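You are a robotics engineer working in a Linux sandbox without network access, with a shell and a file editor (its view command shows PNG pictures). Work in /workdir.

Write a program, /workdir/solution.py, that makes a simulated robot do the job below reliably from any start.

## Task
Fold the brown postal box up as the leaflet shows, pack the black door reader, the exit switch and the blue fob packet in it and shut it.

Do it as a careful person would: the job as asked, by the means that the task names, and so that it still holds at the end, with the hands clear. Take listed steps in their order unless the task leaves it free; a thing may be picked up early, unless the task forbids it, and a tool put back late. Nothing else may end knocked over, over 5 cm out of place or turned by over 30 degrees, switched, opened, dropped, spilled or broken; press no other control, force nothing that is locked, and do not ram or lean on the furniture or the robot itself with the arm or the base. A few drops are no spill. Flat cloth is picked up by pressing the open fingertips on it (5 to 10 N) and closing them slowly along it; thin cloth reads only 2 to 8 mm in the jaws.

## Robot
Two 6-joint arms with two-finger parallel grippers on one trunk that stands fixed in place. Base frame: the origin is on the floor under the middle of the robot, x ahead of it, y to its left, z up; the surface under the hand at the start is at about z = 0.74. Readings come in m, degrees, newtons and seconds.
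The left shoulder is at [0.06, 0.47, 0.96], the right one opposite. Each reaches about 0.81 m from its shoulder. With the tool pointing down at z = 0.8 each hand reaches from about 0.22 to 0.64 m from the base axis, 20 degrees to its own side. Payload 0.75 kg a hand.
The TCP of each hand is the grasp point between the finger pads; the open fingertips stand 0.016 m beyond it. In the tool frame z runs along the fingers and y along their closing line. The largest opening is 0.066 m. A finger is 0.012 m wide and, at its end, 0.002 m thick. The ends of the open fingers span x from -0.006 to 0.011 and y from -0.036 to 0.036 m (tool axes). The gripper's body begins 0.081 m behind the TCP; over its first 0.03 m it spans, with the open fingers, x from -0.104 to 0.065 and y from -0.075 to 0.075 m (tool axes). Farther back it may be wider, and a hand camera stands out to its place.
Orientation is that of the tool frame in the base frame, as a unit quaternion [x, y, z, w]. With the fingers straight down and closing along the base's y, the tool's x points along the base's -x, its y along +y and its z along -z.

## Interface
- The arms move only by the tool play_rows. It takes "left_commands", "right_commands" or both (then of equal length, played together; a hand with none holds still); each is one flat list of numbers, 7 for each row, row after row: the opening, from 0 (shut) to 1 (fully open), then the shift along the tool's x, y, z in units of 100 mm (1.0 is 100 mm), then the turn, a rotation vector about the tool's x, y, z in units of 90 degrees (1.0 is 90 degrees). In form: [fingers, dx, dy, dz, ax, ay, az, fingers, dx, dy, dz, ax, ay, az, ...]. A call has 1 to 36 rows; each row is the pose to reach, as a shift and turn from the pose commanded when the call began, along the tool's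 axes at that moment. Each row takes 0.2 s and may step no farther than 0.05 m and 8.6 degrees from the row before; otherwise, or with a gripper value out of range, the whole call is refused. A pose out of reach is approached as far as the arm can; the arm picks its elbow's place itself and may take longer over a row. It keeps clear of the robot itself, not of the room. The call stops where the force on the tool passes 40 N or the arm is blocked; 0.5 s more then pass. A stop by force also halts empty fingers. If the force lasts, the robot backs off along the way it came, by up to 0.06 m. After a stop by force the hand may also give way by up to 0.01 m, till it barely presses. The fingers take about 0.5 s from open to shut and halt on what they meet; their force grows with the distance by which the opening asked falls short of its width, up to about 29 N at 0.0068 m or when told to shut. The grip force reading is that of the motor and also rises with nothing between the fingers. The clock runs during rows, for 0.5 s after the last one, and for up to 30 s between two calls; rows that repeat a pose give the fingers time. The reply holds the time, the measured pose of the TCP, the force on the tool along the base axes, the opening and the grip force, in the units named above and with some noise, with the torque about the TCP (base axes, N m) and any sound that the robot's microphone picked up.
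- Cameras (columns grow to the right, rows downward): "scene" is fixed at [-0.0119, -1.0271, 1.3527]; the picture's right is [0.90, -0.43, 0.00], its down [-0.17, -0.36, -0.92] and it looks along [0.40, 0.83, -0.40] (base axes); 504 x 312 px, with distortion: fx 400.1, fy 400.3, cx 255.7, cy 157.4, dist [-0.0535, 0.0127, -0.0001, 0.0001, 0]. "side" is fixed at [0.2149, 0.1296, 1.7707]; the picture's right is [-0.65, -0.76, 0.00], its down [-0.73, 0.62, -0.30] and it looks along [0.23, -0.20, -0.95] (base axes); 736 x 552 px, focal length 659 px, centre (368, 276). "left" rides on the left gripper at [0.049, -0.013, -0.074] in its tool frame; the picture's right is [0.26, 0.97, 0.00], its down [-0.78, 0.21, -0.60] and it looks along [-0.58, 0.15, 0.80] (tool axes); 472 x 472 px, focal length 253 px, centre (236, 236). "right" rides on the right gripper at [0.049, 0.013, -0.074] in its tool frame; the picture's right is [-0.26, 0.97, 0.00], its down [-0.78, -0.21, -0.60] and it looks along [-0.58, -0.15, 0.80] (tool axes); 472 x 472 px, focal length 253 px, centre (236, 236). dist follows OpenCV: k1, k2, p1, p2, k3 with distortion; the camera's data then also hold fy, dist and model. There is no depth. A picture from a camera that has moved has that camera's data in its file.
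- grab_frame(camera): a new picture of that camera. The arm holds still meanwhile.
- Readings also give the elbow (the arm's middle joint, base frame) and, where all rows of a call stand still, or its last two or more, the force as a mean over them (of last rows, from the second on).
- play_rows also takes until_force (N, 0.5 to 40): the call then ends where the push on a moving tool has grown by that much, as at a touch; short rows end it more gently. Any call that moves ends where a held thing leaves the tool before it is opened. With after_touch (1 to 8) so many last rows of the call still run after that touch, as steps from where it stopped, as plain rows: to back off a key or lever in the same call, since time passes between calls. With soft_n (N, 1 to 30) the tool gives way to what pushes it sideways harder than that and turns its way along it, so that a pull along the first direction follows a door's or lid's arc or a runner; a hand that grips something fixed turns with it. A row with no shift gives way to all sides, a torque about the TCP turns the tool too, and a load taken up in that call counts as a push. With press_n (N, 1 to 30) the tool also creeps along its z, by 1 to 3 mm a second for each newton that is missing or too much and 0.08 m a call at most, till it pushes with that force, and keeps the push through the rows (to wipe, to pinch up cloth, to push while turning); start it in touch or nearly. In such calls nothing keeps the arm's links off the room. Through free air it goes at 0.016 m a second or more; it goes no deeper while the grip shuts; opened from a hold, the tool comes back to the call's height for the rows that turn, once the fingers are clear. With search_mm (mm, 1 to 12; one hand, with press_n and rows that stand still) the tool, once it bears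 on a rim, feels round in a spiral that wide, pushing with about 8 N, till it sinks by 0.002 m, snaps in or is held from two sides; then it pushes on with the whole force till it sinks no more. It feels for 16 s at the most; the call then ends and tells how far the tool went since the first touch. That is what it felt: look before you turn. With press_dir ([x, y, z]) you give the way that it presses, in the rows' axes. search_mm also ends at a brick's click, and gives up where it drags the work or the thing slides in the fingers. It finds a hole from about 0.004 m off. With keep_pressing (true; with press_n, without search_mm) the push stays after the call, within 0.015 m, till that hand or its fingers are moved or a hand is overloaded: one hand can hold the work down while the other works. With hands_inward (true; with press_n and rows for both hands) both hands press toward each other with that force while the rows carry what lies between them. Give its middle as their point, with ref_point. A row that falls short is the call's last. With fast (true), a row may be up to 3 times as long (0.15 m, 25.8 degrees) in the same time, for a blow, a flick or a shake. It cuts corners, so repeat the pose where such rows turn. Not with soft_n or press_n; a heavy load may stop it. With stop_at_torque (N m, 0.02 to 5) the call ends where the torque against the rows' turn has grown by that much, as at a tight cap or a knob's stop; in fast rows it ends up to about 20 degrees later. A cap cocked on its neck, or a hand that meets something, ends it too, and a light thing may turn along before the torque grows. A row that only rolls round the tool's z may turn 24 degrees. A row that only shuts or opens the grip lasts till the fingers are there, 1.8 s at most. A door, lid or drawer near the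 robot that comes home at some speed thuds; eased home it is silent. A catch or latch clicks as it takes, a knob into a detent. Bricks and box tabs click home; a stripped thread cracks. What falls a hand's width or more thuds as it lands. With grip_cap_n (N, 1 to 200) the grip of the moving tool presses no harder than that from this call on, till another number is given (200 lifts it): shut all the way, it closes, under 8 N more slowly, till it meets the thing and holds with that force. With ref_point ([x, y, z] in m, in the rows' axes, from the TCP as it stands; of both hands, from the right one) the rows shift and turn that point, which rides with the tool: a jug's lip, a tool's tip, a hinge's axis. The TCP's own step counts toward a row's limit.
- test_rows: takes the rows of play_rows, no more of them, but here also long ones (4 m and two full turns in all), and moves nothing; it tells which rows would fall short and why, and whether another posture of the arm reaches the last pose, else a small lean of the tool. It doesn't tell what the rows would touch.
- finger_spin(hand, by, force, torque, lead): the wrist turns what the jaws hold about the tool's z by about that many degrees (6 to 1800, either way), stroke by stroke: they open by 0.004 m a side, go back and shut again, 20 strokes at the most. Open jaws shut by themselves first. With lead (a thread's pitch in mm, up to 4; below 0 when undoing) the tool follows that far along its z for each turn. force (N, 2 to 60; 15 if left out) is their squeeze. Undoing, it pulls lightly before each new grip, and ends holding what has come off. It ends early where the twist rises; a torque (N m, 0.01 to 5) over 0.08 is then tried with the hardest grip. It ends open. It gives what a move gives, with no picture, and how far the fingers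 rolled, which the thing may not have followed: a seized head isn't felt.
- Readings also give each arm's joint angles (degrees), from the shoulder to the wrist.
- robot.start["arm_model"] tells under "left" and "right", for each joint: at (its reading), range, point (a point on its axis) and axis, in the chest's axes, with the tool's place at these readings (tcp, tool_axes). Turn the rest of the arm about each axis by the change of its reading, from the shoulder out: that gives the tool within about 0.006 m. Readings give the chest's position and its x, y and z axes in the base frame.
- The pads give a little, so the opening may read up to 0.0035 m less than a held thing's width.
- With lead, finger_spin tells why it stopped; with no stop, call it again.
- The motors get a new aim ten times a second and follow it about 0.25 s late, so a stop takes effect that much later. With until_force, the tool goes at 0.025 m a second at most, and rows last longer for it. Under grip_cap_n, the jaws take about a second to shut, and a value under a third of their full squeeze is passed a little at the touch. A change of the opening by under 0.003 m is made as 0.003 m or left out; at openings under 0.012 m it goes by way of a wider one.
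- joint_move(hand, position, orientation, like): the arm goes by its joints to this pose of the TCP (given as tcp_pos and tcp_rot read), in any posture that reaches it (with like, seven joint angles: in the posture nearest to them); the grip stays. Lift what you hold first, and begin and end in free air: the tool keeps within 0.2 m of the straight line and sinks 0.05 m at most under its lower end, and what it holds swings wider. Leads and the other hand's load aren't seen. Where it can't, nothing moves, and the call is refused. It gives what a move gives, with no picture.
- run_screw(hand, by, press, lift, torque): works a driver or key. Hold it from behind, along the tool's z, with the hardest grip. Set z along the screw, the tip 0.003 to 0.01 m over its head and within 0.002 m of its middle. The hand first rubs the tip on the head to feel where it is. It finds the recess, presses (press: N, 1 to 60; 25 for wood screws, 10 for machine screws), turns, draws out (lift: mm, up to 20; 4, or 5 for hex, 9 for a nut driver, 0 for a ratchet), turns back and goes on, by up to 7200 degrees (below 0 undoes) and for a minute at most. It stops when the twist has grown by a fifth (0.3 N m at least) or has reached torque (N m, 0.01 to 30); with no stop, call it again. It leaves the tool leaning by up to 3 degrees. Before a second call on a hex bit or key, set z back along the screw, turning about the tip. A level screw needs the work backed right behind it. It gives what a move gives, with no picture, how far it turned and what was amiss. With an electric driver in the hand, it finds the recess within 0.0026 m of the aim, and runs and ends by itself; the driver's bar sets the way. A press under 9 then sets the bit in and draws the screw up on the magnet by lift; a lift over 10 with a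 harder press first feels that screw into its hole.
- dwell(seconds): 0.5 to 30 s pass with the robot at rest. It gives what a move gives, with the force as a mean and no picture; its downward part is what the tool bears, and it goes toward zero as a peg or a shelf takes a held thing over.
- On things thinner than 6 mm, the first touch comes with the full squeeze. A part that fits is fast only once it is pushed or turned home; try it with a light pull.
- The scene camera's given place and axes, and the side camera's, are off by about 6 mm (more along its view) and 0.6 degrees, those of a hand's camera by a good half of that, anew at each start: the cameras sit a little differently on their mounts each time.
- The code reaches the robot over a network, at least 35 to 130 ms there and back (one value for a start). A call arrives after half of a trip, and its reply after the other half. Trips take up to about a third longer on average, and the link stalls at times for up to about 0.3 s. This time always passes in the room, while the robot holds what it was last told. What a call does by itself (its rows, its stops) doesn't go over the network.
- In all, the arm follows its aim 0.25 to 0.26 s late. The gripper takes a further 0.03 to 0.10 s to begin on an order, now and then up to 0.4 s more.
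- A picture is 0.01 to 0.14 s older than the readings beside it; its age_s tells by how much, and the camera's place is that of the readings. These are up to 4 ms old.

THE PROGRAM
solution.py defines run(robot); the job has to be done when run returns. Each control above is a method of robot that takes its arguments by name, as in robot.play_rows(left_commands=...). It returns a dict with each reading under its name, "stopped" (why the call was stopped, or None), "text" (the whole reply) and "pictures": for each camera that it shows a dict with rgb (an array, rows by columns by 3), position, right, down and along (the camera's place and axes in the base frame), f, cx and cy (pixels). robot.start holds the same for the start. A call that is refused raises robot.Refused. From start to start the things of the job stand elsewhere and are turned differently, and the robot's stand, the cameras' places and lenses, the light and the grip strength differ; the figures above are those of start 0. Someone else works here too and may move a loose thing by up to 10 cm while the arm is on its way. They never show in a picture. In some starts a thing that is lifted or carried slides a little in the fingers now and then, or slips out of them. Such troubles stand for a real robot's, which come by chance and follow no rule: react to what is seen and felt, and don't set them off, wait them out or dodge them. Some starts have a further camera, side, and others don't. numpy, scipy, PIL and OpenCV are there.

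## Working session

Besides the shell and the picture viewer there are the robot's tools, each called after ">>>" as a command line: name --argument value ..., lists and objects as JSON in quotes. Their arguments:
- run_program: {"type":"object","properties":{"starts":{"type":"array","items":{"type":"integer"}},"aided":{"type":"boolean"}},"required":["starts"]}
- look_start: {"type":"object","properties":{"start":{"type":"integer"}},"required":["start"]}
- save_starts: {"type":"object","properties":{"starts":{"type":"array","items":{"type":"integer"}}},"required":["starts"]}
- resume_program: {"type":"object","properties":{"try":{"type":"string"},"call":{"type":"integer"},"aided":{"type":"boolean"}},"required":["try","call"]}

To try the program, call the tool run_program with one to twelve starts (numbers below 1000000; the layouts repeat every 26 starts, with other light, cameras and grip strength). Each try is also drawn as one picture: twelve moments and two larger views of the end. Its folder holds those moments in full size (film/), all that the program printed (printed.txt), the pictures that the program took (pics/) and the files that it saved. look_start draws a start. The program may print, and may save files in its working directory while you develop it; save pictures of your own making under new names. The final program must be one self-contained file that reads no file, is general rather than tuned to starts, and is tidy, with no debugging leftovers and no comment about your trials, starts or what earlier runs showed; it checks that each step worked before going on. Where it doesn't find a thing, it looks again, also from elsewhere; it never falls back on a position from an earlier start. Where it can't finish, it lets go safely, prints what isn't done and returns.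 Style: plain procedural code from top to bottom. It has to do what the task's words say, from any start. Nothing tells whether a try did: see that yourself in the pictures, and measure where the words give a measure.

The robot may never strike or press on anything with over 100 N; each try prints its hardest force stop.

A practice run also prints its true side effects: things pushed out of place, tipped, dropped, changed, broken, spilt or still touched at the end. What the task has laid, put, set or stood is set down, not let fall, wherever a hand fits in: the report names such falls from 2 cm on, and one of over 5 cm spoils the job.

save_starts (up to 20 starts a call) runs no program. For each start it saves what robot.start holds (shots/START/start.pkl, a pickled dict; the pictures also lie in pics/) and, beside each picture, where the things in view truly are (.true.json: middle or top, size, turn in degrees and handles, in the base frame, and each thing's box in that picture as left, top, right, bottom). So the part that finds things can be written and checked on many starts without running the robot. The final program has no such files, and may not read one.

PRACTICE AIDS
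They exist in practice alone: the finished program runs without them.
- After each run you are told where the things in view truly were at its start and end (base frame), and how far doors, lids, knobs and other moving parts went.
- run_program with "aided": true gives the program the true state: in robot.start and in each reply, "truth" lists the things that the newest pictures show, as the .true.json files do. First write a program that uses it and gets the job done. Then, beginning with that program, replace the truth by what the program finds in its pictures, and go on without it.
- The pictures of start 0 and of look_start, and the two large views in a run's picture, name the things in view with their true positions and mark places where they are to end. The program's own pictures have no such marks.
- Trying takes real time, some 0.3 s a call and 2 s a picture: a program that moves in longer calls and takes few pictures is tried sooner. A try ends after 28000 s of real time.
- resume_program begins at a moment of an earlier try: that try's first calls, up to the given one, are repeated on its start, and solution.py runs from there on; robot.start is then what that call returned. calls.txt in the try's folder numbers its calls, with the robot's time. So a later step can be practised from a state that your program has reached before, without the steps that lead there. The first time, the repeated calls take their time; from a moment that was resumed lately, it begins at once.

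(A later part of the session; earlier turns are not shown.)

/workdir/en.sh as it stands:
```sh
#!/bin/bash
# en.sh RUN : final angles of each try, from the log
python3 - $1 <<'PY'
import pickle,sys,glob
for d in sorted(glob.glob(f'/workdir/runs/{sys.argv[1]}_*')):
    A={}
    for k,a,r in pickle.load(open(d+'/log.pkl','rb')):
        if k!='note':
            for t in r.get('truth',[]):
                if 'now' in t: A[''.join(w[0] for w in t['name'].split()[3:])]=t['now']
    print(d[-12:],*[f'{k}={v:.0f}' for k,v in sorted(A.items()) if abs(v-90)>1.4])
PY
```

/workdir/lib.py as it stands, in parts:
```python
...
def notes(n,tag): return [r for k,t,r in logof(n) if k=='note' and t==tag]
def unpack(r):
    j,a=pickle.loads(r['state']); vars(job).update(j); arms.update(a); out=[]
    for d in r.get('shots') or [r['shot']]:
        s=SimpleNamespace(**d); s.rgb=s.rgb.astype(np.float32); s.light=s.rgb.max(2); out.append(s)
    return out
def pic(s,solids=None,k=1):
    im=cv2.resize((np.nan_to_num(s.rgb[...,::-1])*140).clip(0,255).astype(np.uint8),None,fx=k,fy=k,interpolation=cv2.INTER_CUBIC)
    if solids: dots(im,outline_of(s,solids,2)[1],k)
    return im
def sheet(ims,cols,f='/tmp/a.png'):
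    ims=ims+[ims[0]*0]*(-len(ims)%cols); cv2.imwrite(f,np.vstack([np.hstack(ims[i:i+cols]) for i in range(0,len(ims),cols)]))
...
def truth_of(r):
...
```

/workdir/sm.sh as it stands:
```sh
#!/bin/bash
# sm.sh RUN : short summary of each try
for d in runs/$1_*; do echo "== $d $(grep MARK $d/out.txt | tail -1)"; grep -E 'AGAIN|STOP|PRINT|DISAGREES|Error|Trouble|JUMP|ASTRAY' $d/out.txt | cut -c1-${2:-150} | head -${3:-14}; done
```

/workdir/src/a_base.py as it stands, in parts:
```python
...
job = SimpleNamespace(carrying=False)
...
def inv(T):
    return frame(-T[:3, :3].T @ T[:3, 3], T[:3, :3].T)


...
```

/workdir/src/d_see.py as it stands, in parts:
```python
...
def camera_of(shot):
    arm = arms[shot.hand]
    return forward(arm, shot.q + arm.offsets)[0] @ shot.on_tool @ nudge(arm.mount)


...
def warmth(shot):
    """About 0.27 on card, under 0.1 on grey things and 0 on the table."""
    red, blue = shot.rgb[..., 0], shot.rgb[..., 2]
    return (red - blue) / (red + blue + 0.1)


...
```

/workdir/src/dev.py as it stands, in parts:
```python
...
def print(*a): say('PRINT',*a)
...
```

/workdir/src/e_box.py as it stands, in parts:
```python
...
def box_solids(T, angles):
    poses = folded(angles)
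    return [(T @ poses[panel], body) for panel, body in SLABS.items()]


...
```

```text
truly, parts that move: brown postal box lid flap turns from 90 (shut) to 0 (open) degrees: 0 at the start, 0 to 128.9 on the way, 88.2 at the end; brown postal box right side turns from 90 (shut) to 0 (open) degrees: 0 at the start, 0 to 158.3 on the way, 90 at the end; brown postal box right back ear turns from 90 (shut) to 0 (open) degrees: 0 at the start, -70.4 to 156.6 on the way, 90.1 at the end; brown postal box back wall turns from 90 (shut) to 0 (open) degrees: -0 at the start, -0.2 to 90.5 on the way, 87.3 at the end; brown postal box right lid wing turns from 90 (shut) to 0 (open) degrees: 0 at the start, 0 to 161.8 on the way, 90.2 at the end; brown postal box lid turns from 90 (shut) to 0 (open) degrees: 0 at the start, -0.9 to 91.1 on the way, 91.1 at the end; brown postal box right front ear turns from 90 (shut) to 0 (open) degrees: -0 at the start, -70.4 to 151.7 on the way, 89.6 at the end; brown postal box front wall turns from 90 (shut) to 0 (open) degrees: -0 at the start, -0.5 to 90.6 on the way, 89.4 at the end

start 192: the program ran to its end; ended at 1082 s after 527 calls; force stops 0; side effects: none; picture: runs/079_start192/film.png
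truly, at the start (base frame, m): brown postal box middle [0.45, 0.15, 0.741], turned -180.0 degrees; black door reader middle [0.536, -0.307, 0.757], turned -96.0 degrees; brown postal box inside top [0.45, 0.148, 0.743], turned -180.0 degrees; exit switch middle [0.452, -0.298, 0.757], turned -96.0 degrees; blue fob packet middle [0.369, -0.289, 0.756], turned -96.0 degrees; brown postal box right back ear middle [0.335, 0.044, 0.741], turned to 0.0 degrees (shut 90.0, open 0.0); brown postal box right side middle [0.334, 0.15, 0.741], turned to 0.0 degrees (shut 90.0, open 0.0); brown postal box lid flap middle [0.45, -0.153, 0.741], turned to 0.0 degrees (shut 90.0, open 0.0); order board middle [0.447, -0.297, 0.744], turned -96.0 degrees; brown postal box right lid wing middle [0.345, -0.06, 0.741], turned to 0.0 degrees (shut 90.0, open 0.0); brown postal box right front ear middle [0.334, 0.257, 0.741], turned to -0.0 degrees (shut 90.0, open 0.0); brown postal box back wall middle [0.45, 0.044, 0.741], turned to -0.0 degrees (shut 90.0, open 0.0); brown postal box lid middle [0.45, -0.057, 0.741], turned to 0.0 degrees (shut 90.0, open 0.0); brown postal box front wall middle [0.45, 0.255, 0.741], turned to -0.0 degrees (shut 90.0, open 0.0); brown postal box wall top middle [0.45, 0.283, 0.741], turned to -0.0 degrees (shut 90.0, open 0.0); brown postal box left lid wing middle [0.555, -0.06, 0.741], turned to 0.0 degrees (shut 90.0, open 0.0)
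truly, at the end (base frame, m): brown postal box middle [0.376, 0.065, 0.741], turned 179.0 degrees; black door reader middle [0.377, 0.016, 0.752], turned 179.0 degrees; exit switch middle [0.403, 0.084, 0.752], turned -91.0 degrees; blue fob packet middle [0.347, 0.082, 0.751], turned -91.0 degrees; order board middle [0.447, -0.297, 0.744], turned -96.0 degrees; brown postal box wall top middle [0.377, 0.144, 0.789], turned to 90.7 degrees (shut 90.0, open 0.0); brown postal box right front ear middle [0.315, 0.144, 0.765], turned to 89.6 degrees (shut 90.0, open 0.0); brown postal box front wall middle [0.377, 0.147, 0.766], turned to 89.4 degrees (shut 90.0, open 0.0); brown postal box lid flap middle [0.377, 0.135, 0.774], turned to 88.3 degrees (shut 90.0, open 0.0); brown postal box inner wall middle [0.377, 0.14, 0.766], turned to 88.4 degrees (shut 90.0, open 0.0); brown postal box left front ear middle [0.439, 0.143, 0.765], turned to 89.6 degrees (shut 90.0, open 0.0); brown postal box lid middle [0.376, 0.058, 0.792], turned to 91.0 degrees (shut 90.0, open 0.0); brown postal box right lid wing middle [0.289, 0.062, 0.773], turned to 90.5 degrees (shut 90.0, open 0.0); brown postal box right side middle [0.285, 0.066, 0.766], turned to 90.1 degrees (shut 90.0, open 0.0); brown postal box back wall middle [0.375, -0.018, 0.766], turned to 87.2 degrees (shut 90.0, open 0.0); brown postal box left lid wing middle [0.461, 0.061, 0.774], turned to 96.0 degrees (shut 90.0, open 0.0)
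truly, parts that move: brown postal box right back ear turns from 90 (shut) to 0 (open) degrees: 0 at the start, -70 to 152.6 on the way, 89.5 at the end; brown postal box right side turns from 90 (shut) to 0 (open) degrees: 0 at the start, 0 to 158.2 on the way, 90.1 at the end; brown postal box lid flap turns from 90 (shut) to 0 (open) degrees: 0 at the start, 0 to 125.7 on the way, 88.3 at the end; brown postal box right lid wing turns from 90 (shut) to 0 (open) degrees: 0 at the start, 0 to 161 on the way, 90.5 at the end; brown postal box right front ear turns from 90 (shut) to 0 (open) degrees: -0 at the start, -70 to 153.4 on the way, 89.6 at the end; brown postal box back wall turns from 90 (shut) to 0 (open) degrees: -0 at the start, -0.3 to 90.5 on the way, 87.2 at the end; brown postal box lid turns from 90 (shut) to 0 (open) degrees: 0 at the start, -0.8 to 91 on the way, 91 at the end; brown postal box front wall turns from 90 (shut) to 0 (open) degrees: -0 at the start, -0.5 to 90.6 on the way, 89.4 at the end

start 193: the program ran to its end; ended at 1102 s after 544 calls; force stops 0; side effects: none; picture: runs/079_start193/film.png
truly, at the start (base frame, m): brown postal box middle [0.395, 0.096, 0.741], turned 180.0 degrees; black door reader middle [0.488, -0.347, 0.757], turned -89.0 degrees; brown postal box inside top [0.395, 0.094, 0.743], turned 180.0 degrees; exit switch middle [0.403, -0.348, 0.757], turned -89.0 degrees; blue fob packet middle [0.32, -0.349, 0.756], turned -89.0 degrees; order board middle [0.398, -0.348, 0.744], turned -89.0 degrees; brown postal box lid flap middle [0.394, -0.207, 0.741], turned to 0.0 degrees (shut 90.0, open 0.0); brown postal box right lid wing middle [0.289, -0.113, 0.741], turned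 to 0.0 degrees (shut 90.0, open 0.0); brown postal box lid middle [0.394, -0.111, 0.741], turned to 0.0 degrees (shut 90.0, open 0.0); brown postal box right back ear middle [0.279, -0.009, 0.741], turned to 0.0 degrees (shut 90.0, open 0.0); brown postal box right side middle [0.28, 0.096, 0.741], turned to 0.0 degrees (shut 90.0, open 0.0); brown postal box back wall middle [0.395, -0.01, 0.741], turned to -0.0 degrees (shut 90.0, open 0.0); brown postal box left lid wing middle [0.5, -0.114, 0.741], turned to 0.0 degrees (shut 90.0, open 0.0); brown postal box right front ear middle [0.281, 0.204, 0.741], turned to -0.0 degrees (shut 90.0, open 0.0); brown postal box front wall middle [0.396, 0.201, 0.741], turned to -0.0 degrees (shut 90.0, open 0.0); brown postal box wall top middle [0.396, 0.229, 0.741], turned to -0.0 degrees (shut 90.0, open 0.0)
truly, at the end (base frame, m): brown postal box middle [0.381, 0.063, 0.741], turned 179.0 degrees; black door reader middle [0.38, 0.019, 0.752], turned 179.0 degrees; brown postal box inside top [0.381, 0.061, 0.743], turned 179.0 degrees; exit switch middle [0.412, 0.086, 0.752], turned -92.0 degrees; blue fob packet middle [0.354, 0.082, 0.751], turned -92.0 degrees; order board middle [0.399, -0.348, 0.744], turned -89.0 degrees; brown postal box wall top middle [0.383, 0.142, 0.79], turned to 90.1 degrees (shut 90.0, open 0.0); brown postal box right front ear middle [0.321, 0.143, 0.765], turned to 89.6 degrees (shut 90.0, open 0.0); brown postal box front wall middle [0.383, 0.145, 0.766], turned to 89.4 degrees (shut 90.0, open 0.0); brown postal box lid flap middle [0.383, 0.133, 0.776], turned to 88.7 degrees (shut 90.0, open 0.0); brown postal box inner wall middle [0.383, 0.138, 0.766], turned to 89.0 degrees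 (shut 90.0, open 0.0); brown postal box left front ear middle [0.445, 0.14, 0.766], turned to 89.6 degrees (shut 90.0, open 0.0); brown postal box lid middle [0.381, 0.056, 0.793], turned to 90.5 degrees (shut 90.0, open 0.0); brown postal box right lid wing middle [0.294, 0.062, 0.774], turned to 90.7 degrees (shut 90.0, open 0.0); brown postal box right side middle [0.29, 0.065, 0.766], turned to 90.1 degrees (shut 90.0, open 0.0); brown postal box back wall middle [0.379, -0.02, 0.766], turned to 87.2 degrees (shut 90.0, open 0.0)
truly, parts that move: brown postal box lid flap turns from 90 (shut) to 0 (open) degrees: 0 at the start, 0 to 127.6 on the way, 88.7 at the end; brown postal box right lid wing turns from 90 (shut) to 0 (open) degrees: 0 at the start, 0 to 161.2 on the way, 90.7 at the end; brown postal box lid turns from 90 (shut) to 0 (open) degrees: 0 at the start, -1 to 90.7 on the way, 90.5 at the end; brown postal box right back ear turns from 90 (shut) to 0 (open) degrees: 0 at the start, -69.1 to 152.7 on the way, 89.5 at the end; brown postal box right side turns from 90 (shut) to 0 (open) degrees: 0 at the start, 0 to 157.9 on the way, 90.1 at the end; brown postal box back wall turns from 90 (shut) to 0 (open) degrees: -0 at the start, -0.1 to 90.5 on the way, 87.2 at the end; brown postal box left lid wing turns from 90 (shut) to 0 (open) degrees: 0 at the start, 0 to 165 on the way, 95.8 at the end; brown postal box right front ear turns from 90 (shut) to 0 (open) degrees: -0 at the start, -69.1 to 151 on the way, 89.6 at the end

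start 194: the program ran to its end; ended at 1147 s after 566 calls; force stops 0; side effects: none; picture: runs/079_start194/film.png
truly, at the start (base frame, m): brown postal box middle [0.5, 0.2, 0.741], turned -180.0 degrees; black door reader middle [0.564, -0.238, 0.757], turned -72.0 degrees; brown postal box inside top [0.5, 0.198, 0.743], turned -180.0 degrees; exit switch middle [0.483, -0.263, 0.757], turned -72.0 degrees; blue fob packet middle [0.403, -0.288, 0.756], turned -72.0 degrees; brown postal box right back ear middle [0.385, 0.094, 0.741], turned to 0.0 degrees (shut 90.0, open 0.0); brown postal box right side middle [0.384, 0.2, 0.741], turned to 0.0 degrees (shut 90.0, open 0.0); brown postal box right lid wing middle [0.395, -0.01, 0.741], turned to 0.0 degrees (shut 90.0, open 0.0); brown postal box back wall middle [0.5, 0.094, 0.741], turned to -0.0 degrees (shut 90.0, open 0.0); brown postal box right front ear middle [0.384, 0.307, 0.741], turned to -0.0 degrees (shut 90.0, open 0.0); brown postal box lid middle [0.5, -0.007, 0.741], turned to 0.0 degrees (shut 90.0, open 0.0); brown postal box lid flap middle [0.5, -0.103, 0.741], turned to 0.0 degrees (shut 90.0, open 0.0); order board middle [0.478, -0.265, 0.744], turned -72.0 degrees; brown postal box front wall middle [0.5, 0.305, 0.741], turned to -0.0 degrees (shut 90.0, open 0.0); brown postal box wall top middle [0.5, 0.333, 0.741], turned to -0.0 degrees (shut 90.0, open 0.0); brown postal box inner wall middle [0.5, 0.36, 0.741], turned to 0.0 degrees (shut 90.0, open 0.0)
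truly, at the end (base frame, m): brown postal box middle [0.379, 0.056, 0.741], turned 179.0 degrees; black door reader middle [0.378, 0.009, 0.752], turned 179.0 degrees; exit switch middle [0.412, 0.077, 0.752], turned -90.0 degrees; blue fob packet middle [0.35, 0.074, 0.751], turned -91.0 degrees; order board middle [0.478, -0.265, 0.744], turned -72.0 degrees; brown postal box wall top middle [0.381, 0.134, 0.79], turned to 85.0 degrees (shut 90.0, open 0.0); brown postal box right front ear middle [0.319, 0.135, 0.766], turned to 89.6 degrees (shut 90.0, open 0.0); brown postal box front wall middle [0.381, 0.137, 0.766], turned to 89.4 degrees (shut 90.0, open 0.0); brown postal box lid flap middle [0.381, 0.126, 0.778], turned to 89.2 degrees (shut 90.0, open 0.0); brown postal box inner wall middle [0.381, 0.13, 0.766], turned to 94.1 degrees (shut 90.0, open 0.0); brown postal box left front ear middle [0.443, 0.133, 0.766], turned to 89.6 degrees (shut 90.0, open 0.0); brown postal box lid middle [0.379, 0.048, 0.794], turned to 89.7 degrees (shut 90.0, open 0.0); brown postal box right side middle [0.288, 0.058, 0.766], turned to 89.9 degrees (shut 90.0, open 0.0); brown postal box back wall middle [0.377, -0.027, 0.766], turned to 87.1 degrees (shut 90.0, open 0.0); brown postal box right back ear middle [0.313, -0.021, 0.765], turned to 89.4 degrees (shut 90.0, open 0.0); brown postal box left back ear middle [0.442, -0.024, 0.765], turned to 89.4 degrees (shut 90.0, open 0.0)
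truly, parts that move: brown postal box right back ear turns from 90 (shut) to 0 (open) degrees: 0 at the start, -68.6 to 153.5 on the way, 89.4 at the end; brown postal box right side turns from 90 (shut) to 0 (open) degrees: 0 at the start, 0 to 157.7 on the way, 89.9 at the end; brown postal box right lid wing turns from 90 (shut) to 0 (open) degrees: 0 at the start, 0 to 163.1 on the way, 90.8 at the end; brown postal box back wall turns from 90 (shut) to 0 (open) degrees: -0 at the start, -0.8 to 90.5 on the way, 87.1 at the end; brown postal box right front ear turns from 90 (shut) to 0 (open) degrees: -0 at the start, -68.6 to 153.6 on the way, 89.6 at the end; brown postal box lid turns from 90 (shut) to 0 (open) degrees: 0 at the start, -0.2 to 89.8 on the way, 89.7 at the end; brown postal box lid flap turns from 90 (shut) to 0 (open) degrees: 0 at the start, 0 to 131.2 on the way, 89.2 at the end; brown postal box front wall turns from 90 (shut) to 0 (open) degrees: -0 at the start, -0.4 to 90.5 on the way, 89.4 at the end

start 195: the program ran to its end; ended at 1108 s after 546 calls; force stops 0; side effects: none; picture: runs/079_start195/film.png
truly, at the start (base frame, m): brown postal box middle [0.4, 0.1, 0.741], turned -180.0 degrees; black door reader middle [0.46, -0.322, 0.757], turned -82.0 degrees; brown postal box inside top [0.4, 0.098, 0.743], turned -180.0 degrees; exit switch middle [0.376, -0.333, 0.757], turned -82.0 degrees; blue fob packet middle [0.294, -0.344, 0.756], turned -82.0 degrees; brown postal box right back ear middle [0.285, -0.006, 0.741], turned to 0.0 degrees (shut 90.0, open 0.0); brown postal box right side middle [0.284, 0.1, 0.741], turned to 0.0 degrees (shut 90.0, open 0.0); brown postal box back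 wall middle [0.4, -0.006, 0.741], turned to -0.0 degrees (shut 90.0, open 0.0); brown postal box right lid wing middle [0.295, -0.11, 0.741], turned to 0.0 degrees (shut 90.0, open 0.0); order board middle [0.371, -0.334, 0.744], turned -82.0 degrees; brown postal box lid middle [0.4, -0.107, 0.741], turned to 0.0 degrees (shut 90.0, open 0.0); brown postal box right front ear middle [0.284, 0.207, 0.741], turned to -0.0 degrees (shut 90.0, open 0.0); brown postal box lid flap middle [0.4, -0.203, 0.741], turned to 0.0 degrees (shut 90.0, open 0.0); brown postal box left back ear middle [0.515, -0.006, 0.741], turned to 0.0 degrees (shut 90.0, open 0.0); brown postal box front wall middle [0.4, 0.205, 0.741], turned to -0.0 degrees (shut 90.0, open 0.0); brown postal box left side middle [0.516, 0.1, 0.741], turned to 0.0 degrees (shut 90.0, open 0.0)
truly, at the end (base frame, m): brown postal box middle [0.374, 0.054, 0.741], turned 179.0 degrees; black door reader middle [0.376, 0.008, 0.752], turned -180.0 degrees; brown postal box inside top [0.374, 0.053, 0.743], turned 179.0 degrees; exit switch middle [0.404, 0.078, 0.752], turned -89.0 degrees; blue fob packet middle [0.342, 0.077, 0.751], turned -91.0 degrees; order board middle [0.371, -0.334, 0.744], turned -82.0 degrees; brown postal box wall top middle [0.375, 0.133, 0.79], turned to 90.6 degrees (shut 90.0, open 0.0); brown postal box front wall middle [0.375, 0.136, 0.766], turned to 89.4 degrees (shut 90.0, open 0.0); brown postal box lid flap middle [0.375, 0.125, 0.774], turned to 88.1 degrees (shut 90.0, open 0.0); brown postal box inner wall middle [0.375, 0.129, 0.766], turned to 88.6 degrees (shut 90.0, open 0.0); brown postal box left front ear middle [0.437, 0.132, 0.765], turned to 89.6 degrees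 (shut 90.0, open 0.0); brown postal box lid middle [0.374, 0.047, 0.791], turned to 91.3 degrees (shut 90.0, open 0.0); brown postal box right lid wing middle [0.288, 0.052, 0.773], turned to 90.7 degrees (shut 90.0, open 0.0); brown postal box right side middle [0.283, 0.055, 0.766], turned to 90.0 degrees (shut 90.0, open 0.0); brown postal box back wall middle [0.374, -0.028, 0.766], turned to 87.3 degrees (shut 90.0, open 0.0); brown postal box right back ear middle [0.309, -0.023, 0.765], turned to 89.4 degrees (shut 90.0, open 0.0)
truly, parts that move: brown postal box right back ear turns from 90 (shut) to 0 (open) degrees: 0 at the start, -66.9 to 151.6 on the way, 89.4 at the end; brown postal box right side turns from 90 (shut) to 0 (open) degrees: 0 at the start, 0 to 157.2 on the way, 90 at the end; brown postal box back wall turns from 90 (shut) to 0 (open) degrees: -0 at the start, -0.1 to 90.5 on the way, 87.3 at the end; brown postal box right lid wing turns from 90 (shut) to 0 (open) degrees: 0 at the start, 0 to 162.3 on the way, 90.7 at the end; brown postal box lid turns from 90 (shut) to 0 (open) degrees: 0 at the start, -0.8 to 91.3 on the way, 91.3 at the end; brown postal box right front ear turns from 90 (shut) to 0 (open) degrees: -0 at the start, -66.9 to 153.4 on the way, 89.6 at the end; brown postal box lid flap turns from 90 (shut) to 0 (open) degrees: 0 at the start, 0 to 130.8 on the way, 88.1 at the end; brown postal box left back ear turns from 90 (shut) to 0 (open) degrees: 0 at the start, -74.2 to 152.6 on the way, 89.4 at the end

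start 196: the program ran to its end; ended at 1221 s after 622 calls; force stops 0; side effects: none; picture: runs/079_start196/film.png
truly, at the start (base frame, m): brown postal box middle [0.45, 0.1, 0.741], turned -180.0 degrees; black door reader middle [0.424, -0.474, 0.757], turned -173.0 degrees; brown postal box inside top [0.45, 0.098, 0.743], turned -180.0 degrees; exit switch middle [0.413, -0.389, 0.757], turned -173.0 degrees; blue fob packet middle [0.403, -0.307, 0.756], turned -173.0 degrees; brown postal box right back ear middle [0.335, -0.006, 0.741], turned to 0.0 degrees (shut 90.0, open 0.0); brown postal box right side middle [0.334, 0.1, 0.741], turned to 0.0 degrees (shut 90.0, open 0.0); brown postal box back wall middle [0.45, -0.006, 0.741], turned to -0.0 degrees (shut 90.0, open 0.0); brown postal box right lid wing middle [0.345, -0.11, 0.741], turned to 0.0 degrees (shut 90.0, open 0.0); brown postal box right front ear middle [0.334, 0.207, 0.741], turned to -0.0 degrees (shut 90.0, open 0.0); order board middle [0.412, -0.384, 0.744], turned -173.0 degrees; brown postal box lid middle [0.45, -0.107, 0.741], turned to 0.0 degrees (shut 90.0, open 0.0); brown postal box lid flap middle [0.45, -0.203, 0.741], turned to 0.0 degrees (shut 90.0, open 0.0); brown postal box front wall middle [0.45, 0.205, 0.741], turned to -0.0 degrees (shut 90.0, open 0.0); brown postal box wall top middle [0.45, 0.233, 0.741], turned to -0.0 degrees (shut 90.0, open 0.0); brown postal box left back ear middle [0.565, -0.006, 0.741], turned to 0.0 degrees (shut 90.0, open 0.0)
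truly, at the end (base frame, m): brown postal box middle [0.382, 0.059, 0.741], turned 180.0 degrees; black door reader middle [0.386, 0.013, 0.752], turned -179.0 degrees; brown postal box inside top [0.382, 0.057, 0.743], turned 180.0 degrees; exit switch middle [0.412, 0.077, 0.752], turned -89.0 degrees; blue fob packet middle [0.353, 0.077, 0.751], turned -90.0 degrees; order board middle [0.413, -0.384, 0.744], turned -173.0 degrees; brown postal box wall top middle [0.383, 0.137, 0.79], turned to 89.1 degrees (shut 90.0, open 0.0); brown postal box right front ear middle [0.32, 0.138, 0.766], turned to 89.6 degrees (shut 90.0, open 0.0); brown postal box front wall middle [0.383, 0.141, 0.766], turned to 89.4 degrees (shut 90.0, open 0.0); brown postal box lid flap middle [0.383, 0.129, 0.779], turned to 89.3 degrees (shut 90.0, open 0.0); brown postal box inner wall middle [0.383, 0.134, 0.766], turned to 90.0 degrees (shut 90.0, open 0.0); brown postal box left front ear middle [0.445, 0.137, 0.766], turned to 89.6 degrees (shut 90.0, open 0.0); brown postal box lid middle [0.382, 0.051, 0.794], turned to 89.6 degrees (shut 90.0, open 0.0); brown postal box right lid wing middle [0.296, 0.056, 0.776], turned to 91.0 degrees (shut 90.0, open 0.0); brown postal box right side middle [0.291, 0.059, 0.766], turned to 89.9 degrees (shut 90.0, open 0.0); brown postal box back wall middle [0.382, -0.024, 0.766], turned to 87.1 degrees (shut 90.0, open 0.0)
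truly, parts that move: brown postal box right back ear turns from 90 (shut) to 0 (open) degrees: 0 at the start, -69.7 to 153 on the way, 89.5 at the end; brown postal box right side turns from 90 (shut) to 0 (open) degrees: 0 at the start, 0 to 158 on the way, 89.9 at the end; brown postal box back wall turns from 90 (shut) to 0 (open) degrees: -0 at the start, -0.3 to 90.5 on the way, 87.1 at the end; brown postal box right lid wing turns from 90 (shut) to 0 (open) degrees: 0 at the start, 0 to 161 on the way, 91 at the end; brown postal box right front ear turns from 90 (shut) to 0 (open) degrees: -0 at the start, -69.8 to 151.9 on the way, 89.6 at the end; brown postal box lid turns from 90 (shut) to 0 (open) degrees: 0 at the start, -0.8 to 90.4 on the way, 89.6 at the end; brown postal box lid flap turns from 90 (shut) to 0 (open) degrees: 0 at the start, 0 to 135.3 on the way, 89.3 at the end; brown postal box front wall turns from 90 (shut) to 0 (open) degrees: -0 at the start, -0.5 to 90.4 on the way, 89.4 at the end

start 197: the program ran to its end; ended at 1197 s after 575 calls; force stops 0; side effects: none; picture: runs/079_start197/film.png
truly, at the start (base frame, m): brown postal box middle [0.5, 0.2, 0.741], turned -180.0 degrees; black door reader middle [0.567, -0.272, 0.757], turned -97.0 degrees; brown postal box inside top [0.5, 0.198, 0.743], turned -180.0 degrees; exit switch middle [0.482, -0.262, 0.757], turned -97.0 degrees; blue fob packet middle [0.4, -0.252, 0.756], turned -97.0 degrees; brown postal box right back ear middle [0.385, 0.094, 0.741], turned to 0.0 degrees (shut 90.0, open 0.0); brown postal box right side middle [0.384, 0.2, 0.741], turned to 0.0 degrees (shut 90.0, open 0.0); brown postal box right lid wing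 middle [0.395, -0.01, 0.741], turned to 0.0 degrees (shut 90.0, open 0.0); order board middle [0.477, -0.261, 0.744], turned -97.0 degrees; brown postal box lid flap middle [0.5, -0.103, 0.741], turned to 0.0 degrees (shut 90.0, open 0.0); brown postal box right front ear middle [0.384, 0.307, 0.741], turned to -0.0 degrees (shut 90.0, open 0.0); brown postal box lid middle [0.5, -0.007, 0.741], turned to 0.0 degrees (shut 90.0, open 0.0); brown postal box back wall middle [0.5, 0.094, 0.741], turned to -0.0 degrees (shut 90.0, open 0.0); brown postal box front wall middle [0.5, 0.305, 0.741], turned to -0.0 degrees (shut 90.0, open 0.0)
truly, at the end (base frame, m): brown postal box middle [0.385, 0.055, 0.741], turned 180.0 degrees; black door reader middle [0.383, 0.012, 0.752], turned 180.0 degrees; brown postal box inside top [0.385, 0.053, 0.743], turned 180.0 degrees; exit switch middle [0.417, 0.078, 0.752], turned -91.0 degrees; blue fob packet middle [0.359, 0.07, 0.751], turned -90.0 degrees; order board middle [0.477, -0.261, 0.744], turned -97.0 degrees; brown postal box wall top middle [0.386, 0.134, 0.79], turned to 85.5 degrees (shut 90.0, open 0.0); brown postal box right front ear middle [0.323, 0.134, 0.766], turned to 89.6 degrees (shut 90.0, open 0.0); brown postal box front wall middle [0.386, 0.137, 0.766], turned to 89.4 degrees (shut 90.0, open 0.0); brown postal box lid flap middle [0.386, 0.125, 0.775], turned to 88.3 degrees (shut 90.0, open 0.0); brown postal box inner wall middle [0.386, 0.13, 0.766], turned to 93.7 degrees (shut 90.0, open 0.0); brown postal box left front ear middle [0.448, 0.133, 0.766], turned to 89.6 degrees (shut 90.0, open 0.0); brown postal box lid middle [0.385, 0.048, 0.792], turned to 91.0 degrees (shut 90.0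, open 0.0); brown postal box right lid wing middle [0.299, 0.052, 0.773], turned to 90.5 degrees (shut 90.0, open 0.0); brown postal box right side middle [0.294, 0.055, 0.766], turned to 90.0 degrees (shut 90.0, open 0.0); brown postal box back wall middle [0.385, -0.028, 0.766], turned to 87.2 degrees (shut 90.0, open 0.0)
truly, parts that move: brown postal box right back ear turns from 90 (shut) to 0 (open) degrees: 0 at the start, -67.8 to 152.1 on the way, 89.6 at the end; brown postal box right side turns from 90 (shut) to 0 (open) degrees: 0 at the start, 0 to 157.4 on the way, 90 at the end; brown postal box right lid wing turns from 90 (shut) to 0 (open) degrees: 0 at the start, 0 to 161.8 on the way, 90.5 at the end; brown postal box lid flap turns from 90 (shut) to 0 (open) degrees: 0 at the start, 0 to 129.2 on the way, 88.3 at the end; brown postal box right front ear turns from 90 (shut) to 0 (open) degrees: -0 at the start, -67.8 to 150.7 on the way, 89.6 at the end; brown postal box lid turns from 90 (shut) to 0 (open) degrees: 0 at the start, -0.2 to 91 on the way, 91 at the end; brown postal box back wall turns from 90 (shut) to 0 (open) degrees: -0 at the start, -0.8 to 90.5 on the way, 87.2 at the end; brown postal box front wall turns from 90 (shut) to 0 (open) degrees: -0 at the start, -2.6 to 90.6 on the way, 89.4 at the end

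start 198: the program ran to its end; ended at 1253 s after 629 calls; force stops 0; side effects: none; picture: runs/079_start198/film.png
truly, at the start (base frame, m): brown postal box middle [0.45, 0.1, 0.741], turned -180.0 degrees; black door reader middle [0.335, -0.323, 0.757], turned 81.0 degrees; brown postal box inside top [0.45, 0.098, 0.743], turned -180.0 degrees; exit switch middle [0.419, -0.336, 0.757], turned 81.0 degrees; blue fob packet middle [0.501, -0.349, 0.756], turned 81.0 degrees; order board middle [0.424, -0.337, 0.744], turned 81.0 degrees; brown postal box lid flap middle [0.45, -0.203, 0.741], turned to 0.0 degrees (shut 90.0, open 0.0); brown postal box right back ear middle [0.335, -0.006, 0.741], turned to 0.0 degrees (shut 90.0, open 0.0); brown postal box right side middle [0.334, 0.1, 0.741], turned to 0.0 degrees (shut 90.0, open 0.0); brown postal box lid middle [0.45, -0.107, 0.741], turned to 0.0 degrees (shut 90.0, open 0.0); brown postal box right lid wing middle [0.345, -0.11, 0.741], turned to 0.0 degrees (shut 90.0, open 0.0); brown postal box back wall middle [0.45, -0.006, 0.741], turned to -0.0 degrees (shut 90.0, open 0.0); brown postal box left lid wing middle [0.555, -0.11, 0.741], turned to 0.0 degrees (shut 90.0, open 0.0); brown postal box right front ear middle [0.334, 0.207, 0.741], turned to -0.0 degrees (shut 90.0, open 0.0); brown postal box front wall middle [0.45, 0.205, 0.741], turned to -0.0 degrees (shut 90.0, open 0.0); brown postal box wall top middle [0.45, 0.233, 0.741], turned to -0.0 degrees (shut 90.0, open 0.0)
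truly, at the end (base frame, m): brown postal box middle [0.375, 0.063, 0.741], turned 180.0 degrees; black door reader middle [0.379, 0.015, 0.752], turned -1.0 degrees; exit switch middle [0.409, 0.085, 0.752], turned 89.0 degrees; blue fob packet middle [0.348, 0.074, 0.76], turned 89.0 degrees; order board middle [0.424, -0.337, 0.744], turned 81.0 degrees; brown postal box wall top middle [0.375, 0.142, 0.79], turned to 89.5 degrees (shut 90.0, open 0.0); brown postal box right front ear middle [0.313, 0.142, 0.766], turned to 89.6 degrees (shut 90.0, open 0.0); brown postal box front wall middle [0.375, 0.145, 0.766], turned to 89.4 degrees (shut 90.0, open 0.0); brown postal box inner wall middle [0.375, 0.138, 0.766], turned to 89.7 degrees (shut 90.0, open 0.0); brown postal box lid flap middle [0.375, 0.134, 0.77], turned to 87.0 degrees (shut 90.0, open 0.0); brown postal box left front ear middle [0.438, 0.141, 0.766], turned to 89.6 degrees (shut 90.0, open 0.0); brown postal box lid middle [0.375, 0.056, 0.789], turned to 92.7 degrees (shut 90.0, open 0.0); brown postal box right lid wing middle [0.288, 0.06, 0.771], turned to 90.3 degrees (shut 90.0, open 0.0); brown postal box right side middle [0.283, 0.064, 0.766], turned to 90.0 degrees (shut 90.0, open 0.0); brown postal box back wall middle [0.374, -0.019, 0.766], turned to 87.4 degrees (shut 90.0, open 0.0); brown postal box right back ear middle [0.31, -0.014, 0.765], turned to 90.1 degrees (shut 90.0, open 0.0)
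truly, parts that move: brown postal box lid flap turns from 90 (shut) to 0 (open) degrees: 0 at the start, 0 to 126.2 on the way, 87 at the end; brown postal box right back ear turns from 90 (shut) to 0 (open) degrees: 0 at the start, -69.7 to 154.3 on the way, 90.1 at the end; brown postal box right side turns from 90 (shut) to 0 (open) degrees: 0 at the start, 0 to 158 on the way, 90 at the end; brown postal box lid turns from 90 (shut) to 0 (open) degrees: 0 at the start, -0.8 to 92.8 on the way, 92.7 at the end; brown postal box right lid wing turns from 90 (shut) to 0 (open) degrees: 0 at the start, 0 to 157.9 on the way, 90.3 at the end; brown postal box back wall turns from 90 (shut) to 0 (open) degrees: -0 at the start, -0.8 to 90.5 on the way, 87.4 at the end; brown postal box left lid wing turns from 90 (shut) to 0 (open) degrees: 0 at the start, 0 to 170.1 on the way, 98.8 at the end; brown postal box right front ear turns from 90 (shut) to 0 (open) degrees: -0 at the start, -69.7 to 151.5 on the way, 89.6 at the end

start 199: the program ran to its end; ended at 1151 s after 554 calls; force stops 0; side effects: none; picture: runs/079_start199/film.png
truly, at the start (base frame, m): brown postal box middle [0.4, 0.15, 0.741], turned -180.0 degrees; black door reader middle [0.483, -0.304, 0.757], turned -74.0 degrees; brown postal box inside top [0.4, 0.148, 0.743], turned -180.0 degrees; exit switch middle [0.401, -0.327, 0.757], turned -74.0 degrees; blue fob packet middle [0.321, -0.349, 0.756], turned -74.0 degrees; brown postal box back wall middle [0.4, 0.044, 0.741], turned to -0.0 degrees (shut 90.0, open 0.0); brown postal box right back ear middle [0.285, 0.044, 0.741], turned to 0.0 degrees (shut 90.0, open 0.0); order board middle [0.396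, -0.328, 0.744], turned -74.0 degrees; brown postal box right side middle [0.284, 0.15, 0.741], turned to 0.0 degrees (shut 90.0, open 0.0); brown postal box lid middle [0.4, -0.057, 0.741], turned to 0.0 degrees (shut 90.0, open 0.0); brown postal box right lid wing middle [0.295, -0.06, 0.741], turned to 0.0 degrees (shut 90.0, open 0.0); brown postal box lid flap middle [0.4, -0.153, 0.741], turned to 0.0 degrees (shut 90.0, open 0.0); brown postal box left back ear middle [0.515, 0.044, 0.741], turned to 0.0 degrees (shut 90.0, open 0.0); brown postal box left side middle [0.516, 0.15, 0.741], turned to 0.0 degrees (shut 90.0, open 0.0); brown postal box front wall middle [0.4, 0.255, 0.741], turned to -0.0 degrees (shut 90.0, open 0.0); brown postal box right front ear middle [0.284, 0.257, 0.741], turned to -0.0 degrees (shut 90.0, open 0.0)
truly, at the end (base frame, m): brown postal box middle [0.376, 0.052, 0.741], turned -180.0 degrees; black door reader middle [0.376, 0.008, 0.752], turned -177.0 degrees; exit switch middle [0.411, 0.073, 0.752], turned -90.0 degrees; blue fob packet middle [0.349, 0.065, 0.751], turned -90.0 degrees; order board middle [0.396, -0.328, 0.744], turned -74.0 degrees; brown postal box wall top middle [0.376, 0.131, 0.79], turned to 90.5 degrees (shut 90.0, open 0.0); brown postal box right front ear middle [0.314, 0.13, 0.766], turned to 89.6 degrees (shut 90.0, open 0.0); brown postal box front wall middle [0.376, 0.134, 0.766], turned to 89.4 degrees (shut 90.0, open 0.0); brown postal box lid flap middle [0.376, 0.122, 0.771], turned to 87.5 degrees (shut 90.0, open 0.0); brown postal box inner wall middle [0.376, 0.127, 0.766], turned to 88.7 degrees (shut 90.0, open 0.0); brown postal box left front ear middle [0.439, 0.131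, 0.766], turned to 89.6 degrees (shut 90.0, open 0.0); brown postal box lid middle [0.376, 0.045, 0.79], turned to 92.0 degrees (shut 90.0, open 0.0); brown postal box right lid wing middle [0.29, 0.048, 0.772], turned to 90.7 degrees (shut 90.0, open 0.0); brown postal box right side middle [0.285, 0.052, 0.766], turned to 90.0 degrees (shut 90.0, open 0.0); brown postal box back wall middle [0.377, -0.031, 0.766], turned to 87.3 degrees (shut 90.0, open 0.0); brown postal box right back ear middle [0.312, -0.026, 0.765], turned to 89.6 degrees (shut 90.0, open 0.0)
truly, parts that move: brown postal box back wall turns from 90 (shut) to 0 (open) degrees: -0 at the start, -1 to 90.5 on the way, 87.3 at the end; brown postal box right back ear turns from 90 (shut) to 0 (open) degrees: 0 at the start, -73.5 to 153.9 on the way, 89.6 at the end; brown postal box right side turns from 90 (shut) to 0 (open) degrees: 0 at the start, 0 to 159.2 on the way, 90 at the end; brown postal box lid turns from 90 (shut) to 0 (open) degrees: 0 at the start, -0.7 to 92 on the way, 92 at the end; brown postal box right lid wing turns from 90 (shut) to 0 (open) degrees: 0 at the start, 0 to 157.8 on the way, 90.7 at the end; brown postal box lid flap turns from 90 (shut) to 0 (open) degrees: 0 at the start, 0 to 129.9 on the way, 87.5 at the end; brown postal box left back ear turns from 90 (shut) to 0 (open) degrees: 0 at the start, -73.6 to 152.2 on the way, 89.4 at the end; brown postal box left side turns from 90 (shut) to 0 (open) degrees: 0 at the start, -0.1 to 159.3 on the way, 90 at the end

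start 200: the program ran to its end; ended at 1085 s after 534 calls; force stops 0; side effects: none; picture: runs/079_start200/film.png
truly, at the start (base frame, m): brown postal box middle [0.4, 0.2, 0.741], turned -180.0 degrees; black door reader middle [0.469, -0.258, 0.757], turned -76.0 degrees; brown postal box inside top [0.4, 0.198, 0.743], turned -180.0 degrees; exit switch middle [0.386, -0.278, 0.757], turned -76.0 degrees; blue fob packet middle [0.305, -0.297, 0.756], turned -76.0 degrees; brown postal box right back ear middle [0.285, 0.094, 0.741], turned to 0.0 degrees (shut 90.0, open 0.0); brown postal box back wall middle [0.4, 0.094, 0.741], turned to -0.0 degrees (shut 90.0, open 0.0); brown postal box right side middle [0.284, 0.2, 0.741], turned to 0.0 degrees (shut 90.0, open 0.0); brown postal box right lid wing middle [0.295, -0.01, 0.741], turned to 0.0 degrees (shut 90.0, open 0.0); brown postal box lid middle [0.4, -0.007, 0.741], turned to 0.0 degrees (shut 90.0, open 0.0); brown postal box lid flap middle [0.4, -0.103, 0.741], turned to 0.0 degrees (shut 90.0, open 0.0); brown postal box left back ear middle [0.515, 0.094, 0.741], turned to 0.0 degrees (shut 90.0, open 0.0); brown postal box right front ear middle [0.284, 0.307, 0.741], turned to -0.0 degrees (shut 90.0, open 0.0); brown postal box front wall middle [0.4, 0.305, 0.741], turned to -0.0 degrees (shut 90.0, open 0.0); brown postal box left side middle [0.516, 0.2, 0.741], turned to 0.0 degrees (shut 90.0, open 0.0); order board middle [0.381, -0.279, 0.744], turned -76.0 degrees
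truly, at the end (base frame, m): brown postal box middle [0.379, 0.056, 0.741], turned 179.0 degrees; black door reader middle [0.377, 0.012, 0.752], turned -179.0 degrees; exit switch middle [0.409, 0.083, 0.752], turned -90.0 degrees; blue fob packet middle [0.351, 0.072, 0.751], turned -91.0 degrees; order board middle [0.381, -0.279, 0.744], turned -76.0 degrees; brown postal box wall top middle [0.38, 0.135, 0.79], turned to 87.9 degrees (shut 90.0, open 0.0); brown postal box right front ear middle [0.318, 0.136, 0.765], turned to 89.6 degrees (shut 90.0, open 0.0); brown postal box front wall middle [0.38, 0.138, 0.766], turned to 89.4 degrees (shut 90.0, open 0.0); brown postal box inner wall middle [0.38, 0.131, 0.766], turned to 91.2 degrees (shut 90.0, open 0.0); brown postal box lid flap middle [0.38, 0.127, 0.77], turned to 87.0 degrees (shut 90.0, open 0.0); brown postal box left front ear middle [0.442, 0.134, 0.765], turned to 89.6 degrees (shut 90.0, open 0.0); brown postal box lid middle [0.379, 0.049, 0.789], turned to 92.6 degrees (shut 90.0, open 0.0); brown postal box right lid wing middle [0.292, 0.053, 0.771], turned to 90.2 degrees (shut 90.0, open 0.0); brown postal box right side middle [0.288, 0.057, 0.766], turned to 90.2 degrees (shut 90.0, open 0.0); brown postal box back wall middle [0.378, -0.026, 0.766], turned to 87.4 degrees (shut 90.0, open 0.0); brown postal box left back ear middle [0.443, -0.023, 0.765], turned to 89.4 degrees (shut 90.0, open 0.0)
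truly, parts that move: brown postal box right back ear turns from 90 (shut) to 0 (open) degrees: 0 at the start, -68.2 to 152.9 on the way, 89.4 at the end; brown postal box back wall turns from 90 (shut) to 0 (open) degrees: -0 at the start, -0.6 to 90.5 on the way, 87.4 at the end; brown postal box right side turns from 90 (shut) to 0 (open) degrees: 0 at the start, 0 to 157.6 on the way, 90.2 at the end; brown postal box right lid wing turns from 90 (shut) to 0 (open) degrees: 0 at the start, 0 to 161.4 on the way, 90.2 at the end; brown postal box lid turns from 90 (shut) to 0 (open) degrees: 0 at the start, 0 to 92.6 on the way, 92.6 at the end; brown postal box lid flap turns from 90 (shut) to 0 (open) degrees: 0 at the start, 0 to 124.7 on the way, 87 at the end; brown postal box left back ear turns from 90 (shut) to 0 (open) degrees: 0 at the start, -74.6 to 152.2 on the way, 89.4 at the end; brown postal box right front ear turns from 90 (shut) to 0 (open) degrees: -0 at the start, -68.2 to 151.8 on the way, 89.6 at the end
```

```bash
cd /workdir; ./sm.sh 079 130 8; ./en.sh 079; awk '/MARK s8/{f=1} /MARK s9/{f=0} f' runs/079_start198/out.txt | cut -c1-140
```

```text
== runs/079_start185 [552] MARK s10 t=1139
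== runs/079_start190 [523] MARK s10 t=1044
== runs/079_start191 [515] MARK s10 t=1067
== runs/079_start192 [527] MARK s10 t=1082
[459] JUMP fob packet [ 369. -289.  756.] [ 401. -298.  756.] -98.0 0
[460] JUMP fob packet [ 401. -298.  756.] [ 453. -312.  756.] -100.0 0
== runs/079_start193 [544] MARK s10 t=1101
== runs/079_start194 [566] MARK s10 t=1147
== runs/079_start195 [546] MARK s10 t=1107
== runs/079_start196 [523] MARK s9 t=1054
[423] see l [394 168   0] err [-0.5  1.9 -0.7] bw=76 q 153 0.56 DISAGREES 
[562] PRINT the box is not to be seen
[568] AGAIN shut the box
[578] PRINT the box is not to be seen
[584] AGAIN shut the box
[594] PRINT the box is not to be seen
[600] AGAIN shut the box
[610] PRINT the box is not to be seen
== runs/079_start197 [575] MARK s10 t=1196
== runs/079_start198 [629] MARK s10 t=1252
[470] JUMP door reader [ 335. -323.  757.] [ 362. -338.  757.] 81.0 0
[551] AGAIN pack the fob packet
== runs/079_start199 [554] MARK s10 t=1150
== runs/079_start200 [534] MARK s10 t=1085
079_start185 bw=87 llw=99
079_start190 bw=87 l=92 lf=88 llw=96
079_start191 bw=87 iw=88 lf=88 llw=99
079_start192 bw=87 iw=88 lf=88 llw=96
079_start193 bw=87 llw=96
079_start194 bw=87 iw=94 llw=94 wt=85
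079_start195 bw=87 iw=89 lf=88 llw=96
079_start196 bw=87 llw=96
079_start197 bw=87 iw=94 lf=88 llw=97 wt=86
079_start198 bw=87 l=93 lf=87 llw=99
079_start199 bw=87 l=92 lf=88 llw=95
079_start200 bw=87 l=93 lf=87 llw=94 wt=88
[522] MARK s8 t=1077
[526] good fp [ 503. -349.  748.] err [1. 0. 1.] 0 q 0.96
[529] good fp [ 504. -350.  748.] err [ 2. -0.  1.] 0 q 0.90
[533] good fp [ 505. -348.  748.] err [3. 1. 1.] 0 q 0.85
[534]    lowered 152.2 -414.1 16.9 | 96.0 -404.8 16.8 | F -3 0 1 g 0.1  -2 -1 1  
[536]    touched 153.3 -412.3 10.4 | 97.6 -403.4 10.1 | F -6 -3 8 g 0.0  -2 -1 1  
[539]    gripped 146.5 -416.5 10.7 | 103.1 -409.2 11.0 | F -2 0 2 g 10.1  -2 -1 1  
[544] good fp [344.  63. 810.] err [ -3. -15.  13.] 4 q 0.51
[544]    carried -8.7 15.3 72.7 | -52.4 15.4 72.4 | F 0 0 0 g 9.5  -2 -1 1  
[546]    set down -5.9 36.2 15.0 | -49.9 36.4 14.7 | F -2 -5 12 g 10.2  -1 3 1  
[551] good fp [350.  98. 743.] err [ 1. -0.  1.] 0 q 0.94
[551] packed fob packet seen [-29.  40.  90.] true [-29.  38.  11.] (90.0, 0)
[551] AGAIN pack the fob packet
[555] good fp None err False False q 0.16
[558] good fp None err False False q 0.17
[561] good fp None err False False q 0.16
[564] good fp [349.  93. 748.] err [ 0. -6.  6.] 0 q 0.90
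[567] good fp [349.  94. 748.] err [ 0. -4.  6.] 0 q 0.92
[571] good fp [350.  93. 748.] err [ 1. -6.  6.] 1 q 0.89
[572]    lowered 0.4 29.0 14.0 | -56.6 28.3 14.1 | F -2 -4 1 g 0.1  -1 3 1  
[577]    touched 2.1 32.4 3.3 | -54.9 31.7 3.0 | F -3 -3 4 g 0.8  -1 3 1  
[581]    gripped -7.2 29.5 4.9 | -51.2 28.6 4.7 | F 2 3 0 g 9.6  -1 3 1  
[585] good fp [348.  96. 811.] err [ 1. 11. -0.] -1 q 0.63
[585]    carried -9.4 15.2 72.4 | -53.4 15.3 72.4 | F 1 1 0 g 9.5  -1 3 1  
[587]    set down -4.1 0.7 13.9 | -48.1 1.2 13.6 | F -1 -1 11 g 9.7  -1 3 1  
[592] good fp [352.  74. 743.] err [ 1.  4. -8.] 0 q 0.97
[592] packed fob packet seen [-27.  17.  90.] true [-27.  10.  20.] (90.0, 15)
```

```bash
cd /workdir && grep -E "see |cal|MARK" runs/079_start196/out.txt | cut -c1-130 | sed -n '1,3p;18,60p'; cat > v196.py <<'E'
from lib import *
N=notes('079_start196','fit_box'); ims=[]
for r in N:
    if r['n'] in (423,) or (540<r['n']<565 and r['guess'] and dict(r['guess']).get('back wall')==88):
        s=unpack(r)[-1]; B,A,_=truth_of(r)
        ims.append(pic(s,box_solids(inv(camera_of(s))@job.box,{**job.angles,**dict(r['guess']),**A}))); ims.append(cv2.cvtColor((np.nan_to_num(warmth(s))*600+60).clip(0,255).astype(np.uint8),cv2.COLOR_GRAY2BGR)); print(r['n'])
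sheet(ims,4)
E
python3 v196.py
```

```text
[18] cal 82/278/0.1 82/98/0.4 81/333/0.4 82/92/0.5 [443.7 100.2   0. ] off [-6.4  0.3  0. ]
[27] see l [407 199  -1] err [ 0.3  0.7 -0. ] q 308 0.99  
[36] see l [393 208   0] err [0.5 0.4 0. ] q 256 1.00  
[230] MARK s3 t=504
[245] see l [398 198  -5] err [ 0.5  1.3 -0. ] fw=90(90) q 247 1.00  
[250] MARK s4 t=551
[259] see l [390 170   0] err [ 0.7  1.4 -0. ] q 267 1.00  
[277] see r [386 171   0] err [-1.  -0.5  0.1] q 375 1.00  
[294] see r [386 174   0] err [-1.  -0.1 -0.1] q 388 1.00  
[310] see r [386 177   1] err [-0.8 -0.4 -0.1] q 390 1.00  
[319] see l [398 170   0] err [ 1.2  1.2 -0.2] q 298 1.00  
[339] see r [396 185   0] err [-0.7  0.6 -0.2] q 359 1.00  
[346] see l [393 171   0] err [ 1.1  1.2 -0.2] q 300 1.00  
[347] MARK bent t=742
[369] see r [392 168   0] err [-1.7  1.2  0. ] fw=95(96) q 135 1.00  
[385] see r [392 167   1] err [-0.9  0.8 -0.1] nw=97(96) q 133 1.00  
[395] see r [392 167   1] err [-1.   0.4 -0. ] lf=82(80) q 157 1.00  
[396] MARK s5 t=832
[412] see r [392 167   1] err [-1.   0.7 -0. ] bw=15(16) q 167 0.99  
[423] see l [394 168   0] err [-0.5  1.9 -0.7] bw=76 q 153 0.56 DISAGREES 
[426] see l [394 168   1] err [-0.3  1.7  0.1] bw=41 nw=98(91) q 627 1.00  
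[426] MARK s6 t=895
[434] see l [377  56   0] err [0.5 1.5 0.1] nw=97(91) q 290 0.98  
[469] MARK s7 t=967
[496] MARK s8 t=1013
[523] MARK s9 t=1054
[527] see l [377  56   0] err [-0.   1.2  0.1] nw=97(91) q 286 0.98  
[556] see l [344  61   0] err [-33.1 -12.1   2.5] l=16(90) lf=73(89) nw=97(91) q 49 0.19 no 
[556] see l [380  61   0] err [  3.5 -12.3   2.3] l=0(90) nw=97(91) q 125 0.58 no 
[559] see l [280 114  16] err [-98.3  40.1  13.8] l=5(90) lf=73(89) nw=97(91) q 7 0.01 no 
[559] see l [329  62   0] err [-49.4 -11.9  -2. ] l=-0(90) nw=97(91) q 78 0.17 no 
[562] see l [374  70  -7] err [-2.7 -3.6 -4.7] l=10(90) lf=73(89) nw=97(91) q 143 0.24 no 
[562] see l [380  61   0] err [  3.1 -12.2   2.5] l=-1(90) nw=97(91) q 291 0.52 no 
[572] see l [375  68  -6] err [-2.8 -6.  -8. ] l=15(90) lf=73(89) nw=97(91) q 83 0.30 no 
[572] see l [380  62   0] err [  2.2 -11.9  -2.2] l=0(90) nw=97(91) q 123 0.56 no 
[575] see l [251 139  34] err [-127.1   65.3   31.8] l=8(90) lf=73(89) nw=97(91) q 11 0.03 no 
[575] see l [380  61   0] err [  1.6 -12.   -2.2] l=0(90) nw=97(91) q 282 0.50 no 
[578] see l [372  77 -13] err [ -4.4   3.9 -10.3] l=5(90) lf=73(89) nw=97(91) q 114 0.18 no 
[578] see l [372  77 -12] err [-4.5  3.4 -9.8] l=-0(90) nw=97(91) q 115 0.18 no 
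[588] see l [375  67  -6] err [-2.8 -6.1 -7.9] l=15(90) lf=73(89) nw=97(91) q 83 0.31 no 
[588] see l [380  61   0] err [  1.9 -12.2  -2.1] l=0(90) nw=97(91) q 125 0.57 no 
[591] see l [282 117  17] err [-96.2  43.4  15.1] l=5(90) lf=73(89) nw=97(91) q 6 0.01 no 
[591] see l [380  61   0] err [  1.6 -12.1  -2.1] l=0(90) nw=97(91) q 284 0.50 no 
[594] see l [370  84 -16] err [ -7.2  10.4 -13.9] l=10(90) lf=73(89) nw=97(91) q 87 0.16 no 
[594] see l [373  77 -12] err [-4.1  3.3 -9.8] l=0(90) nw=97(91) q 118 0.19 no 
[604] see l [345  61   0] err [-33.  -12.1  -2.1] l=15(90) lf=73(89) nw=97(91) q 47 0.18 no 
423
556
559
562
```

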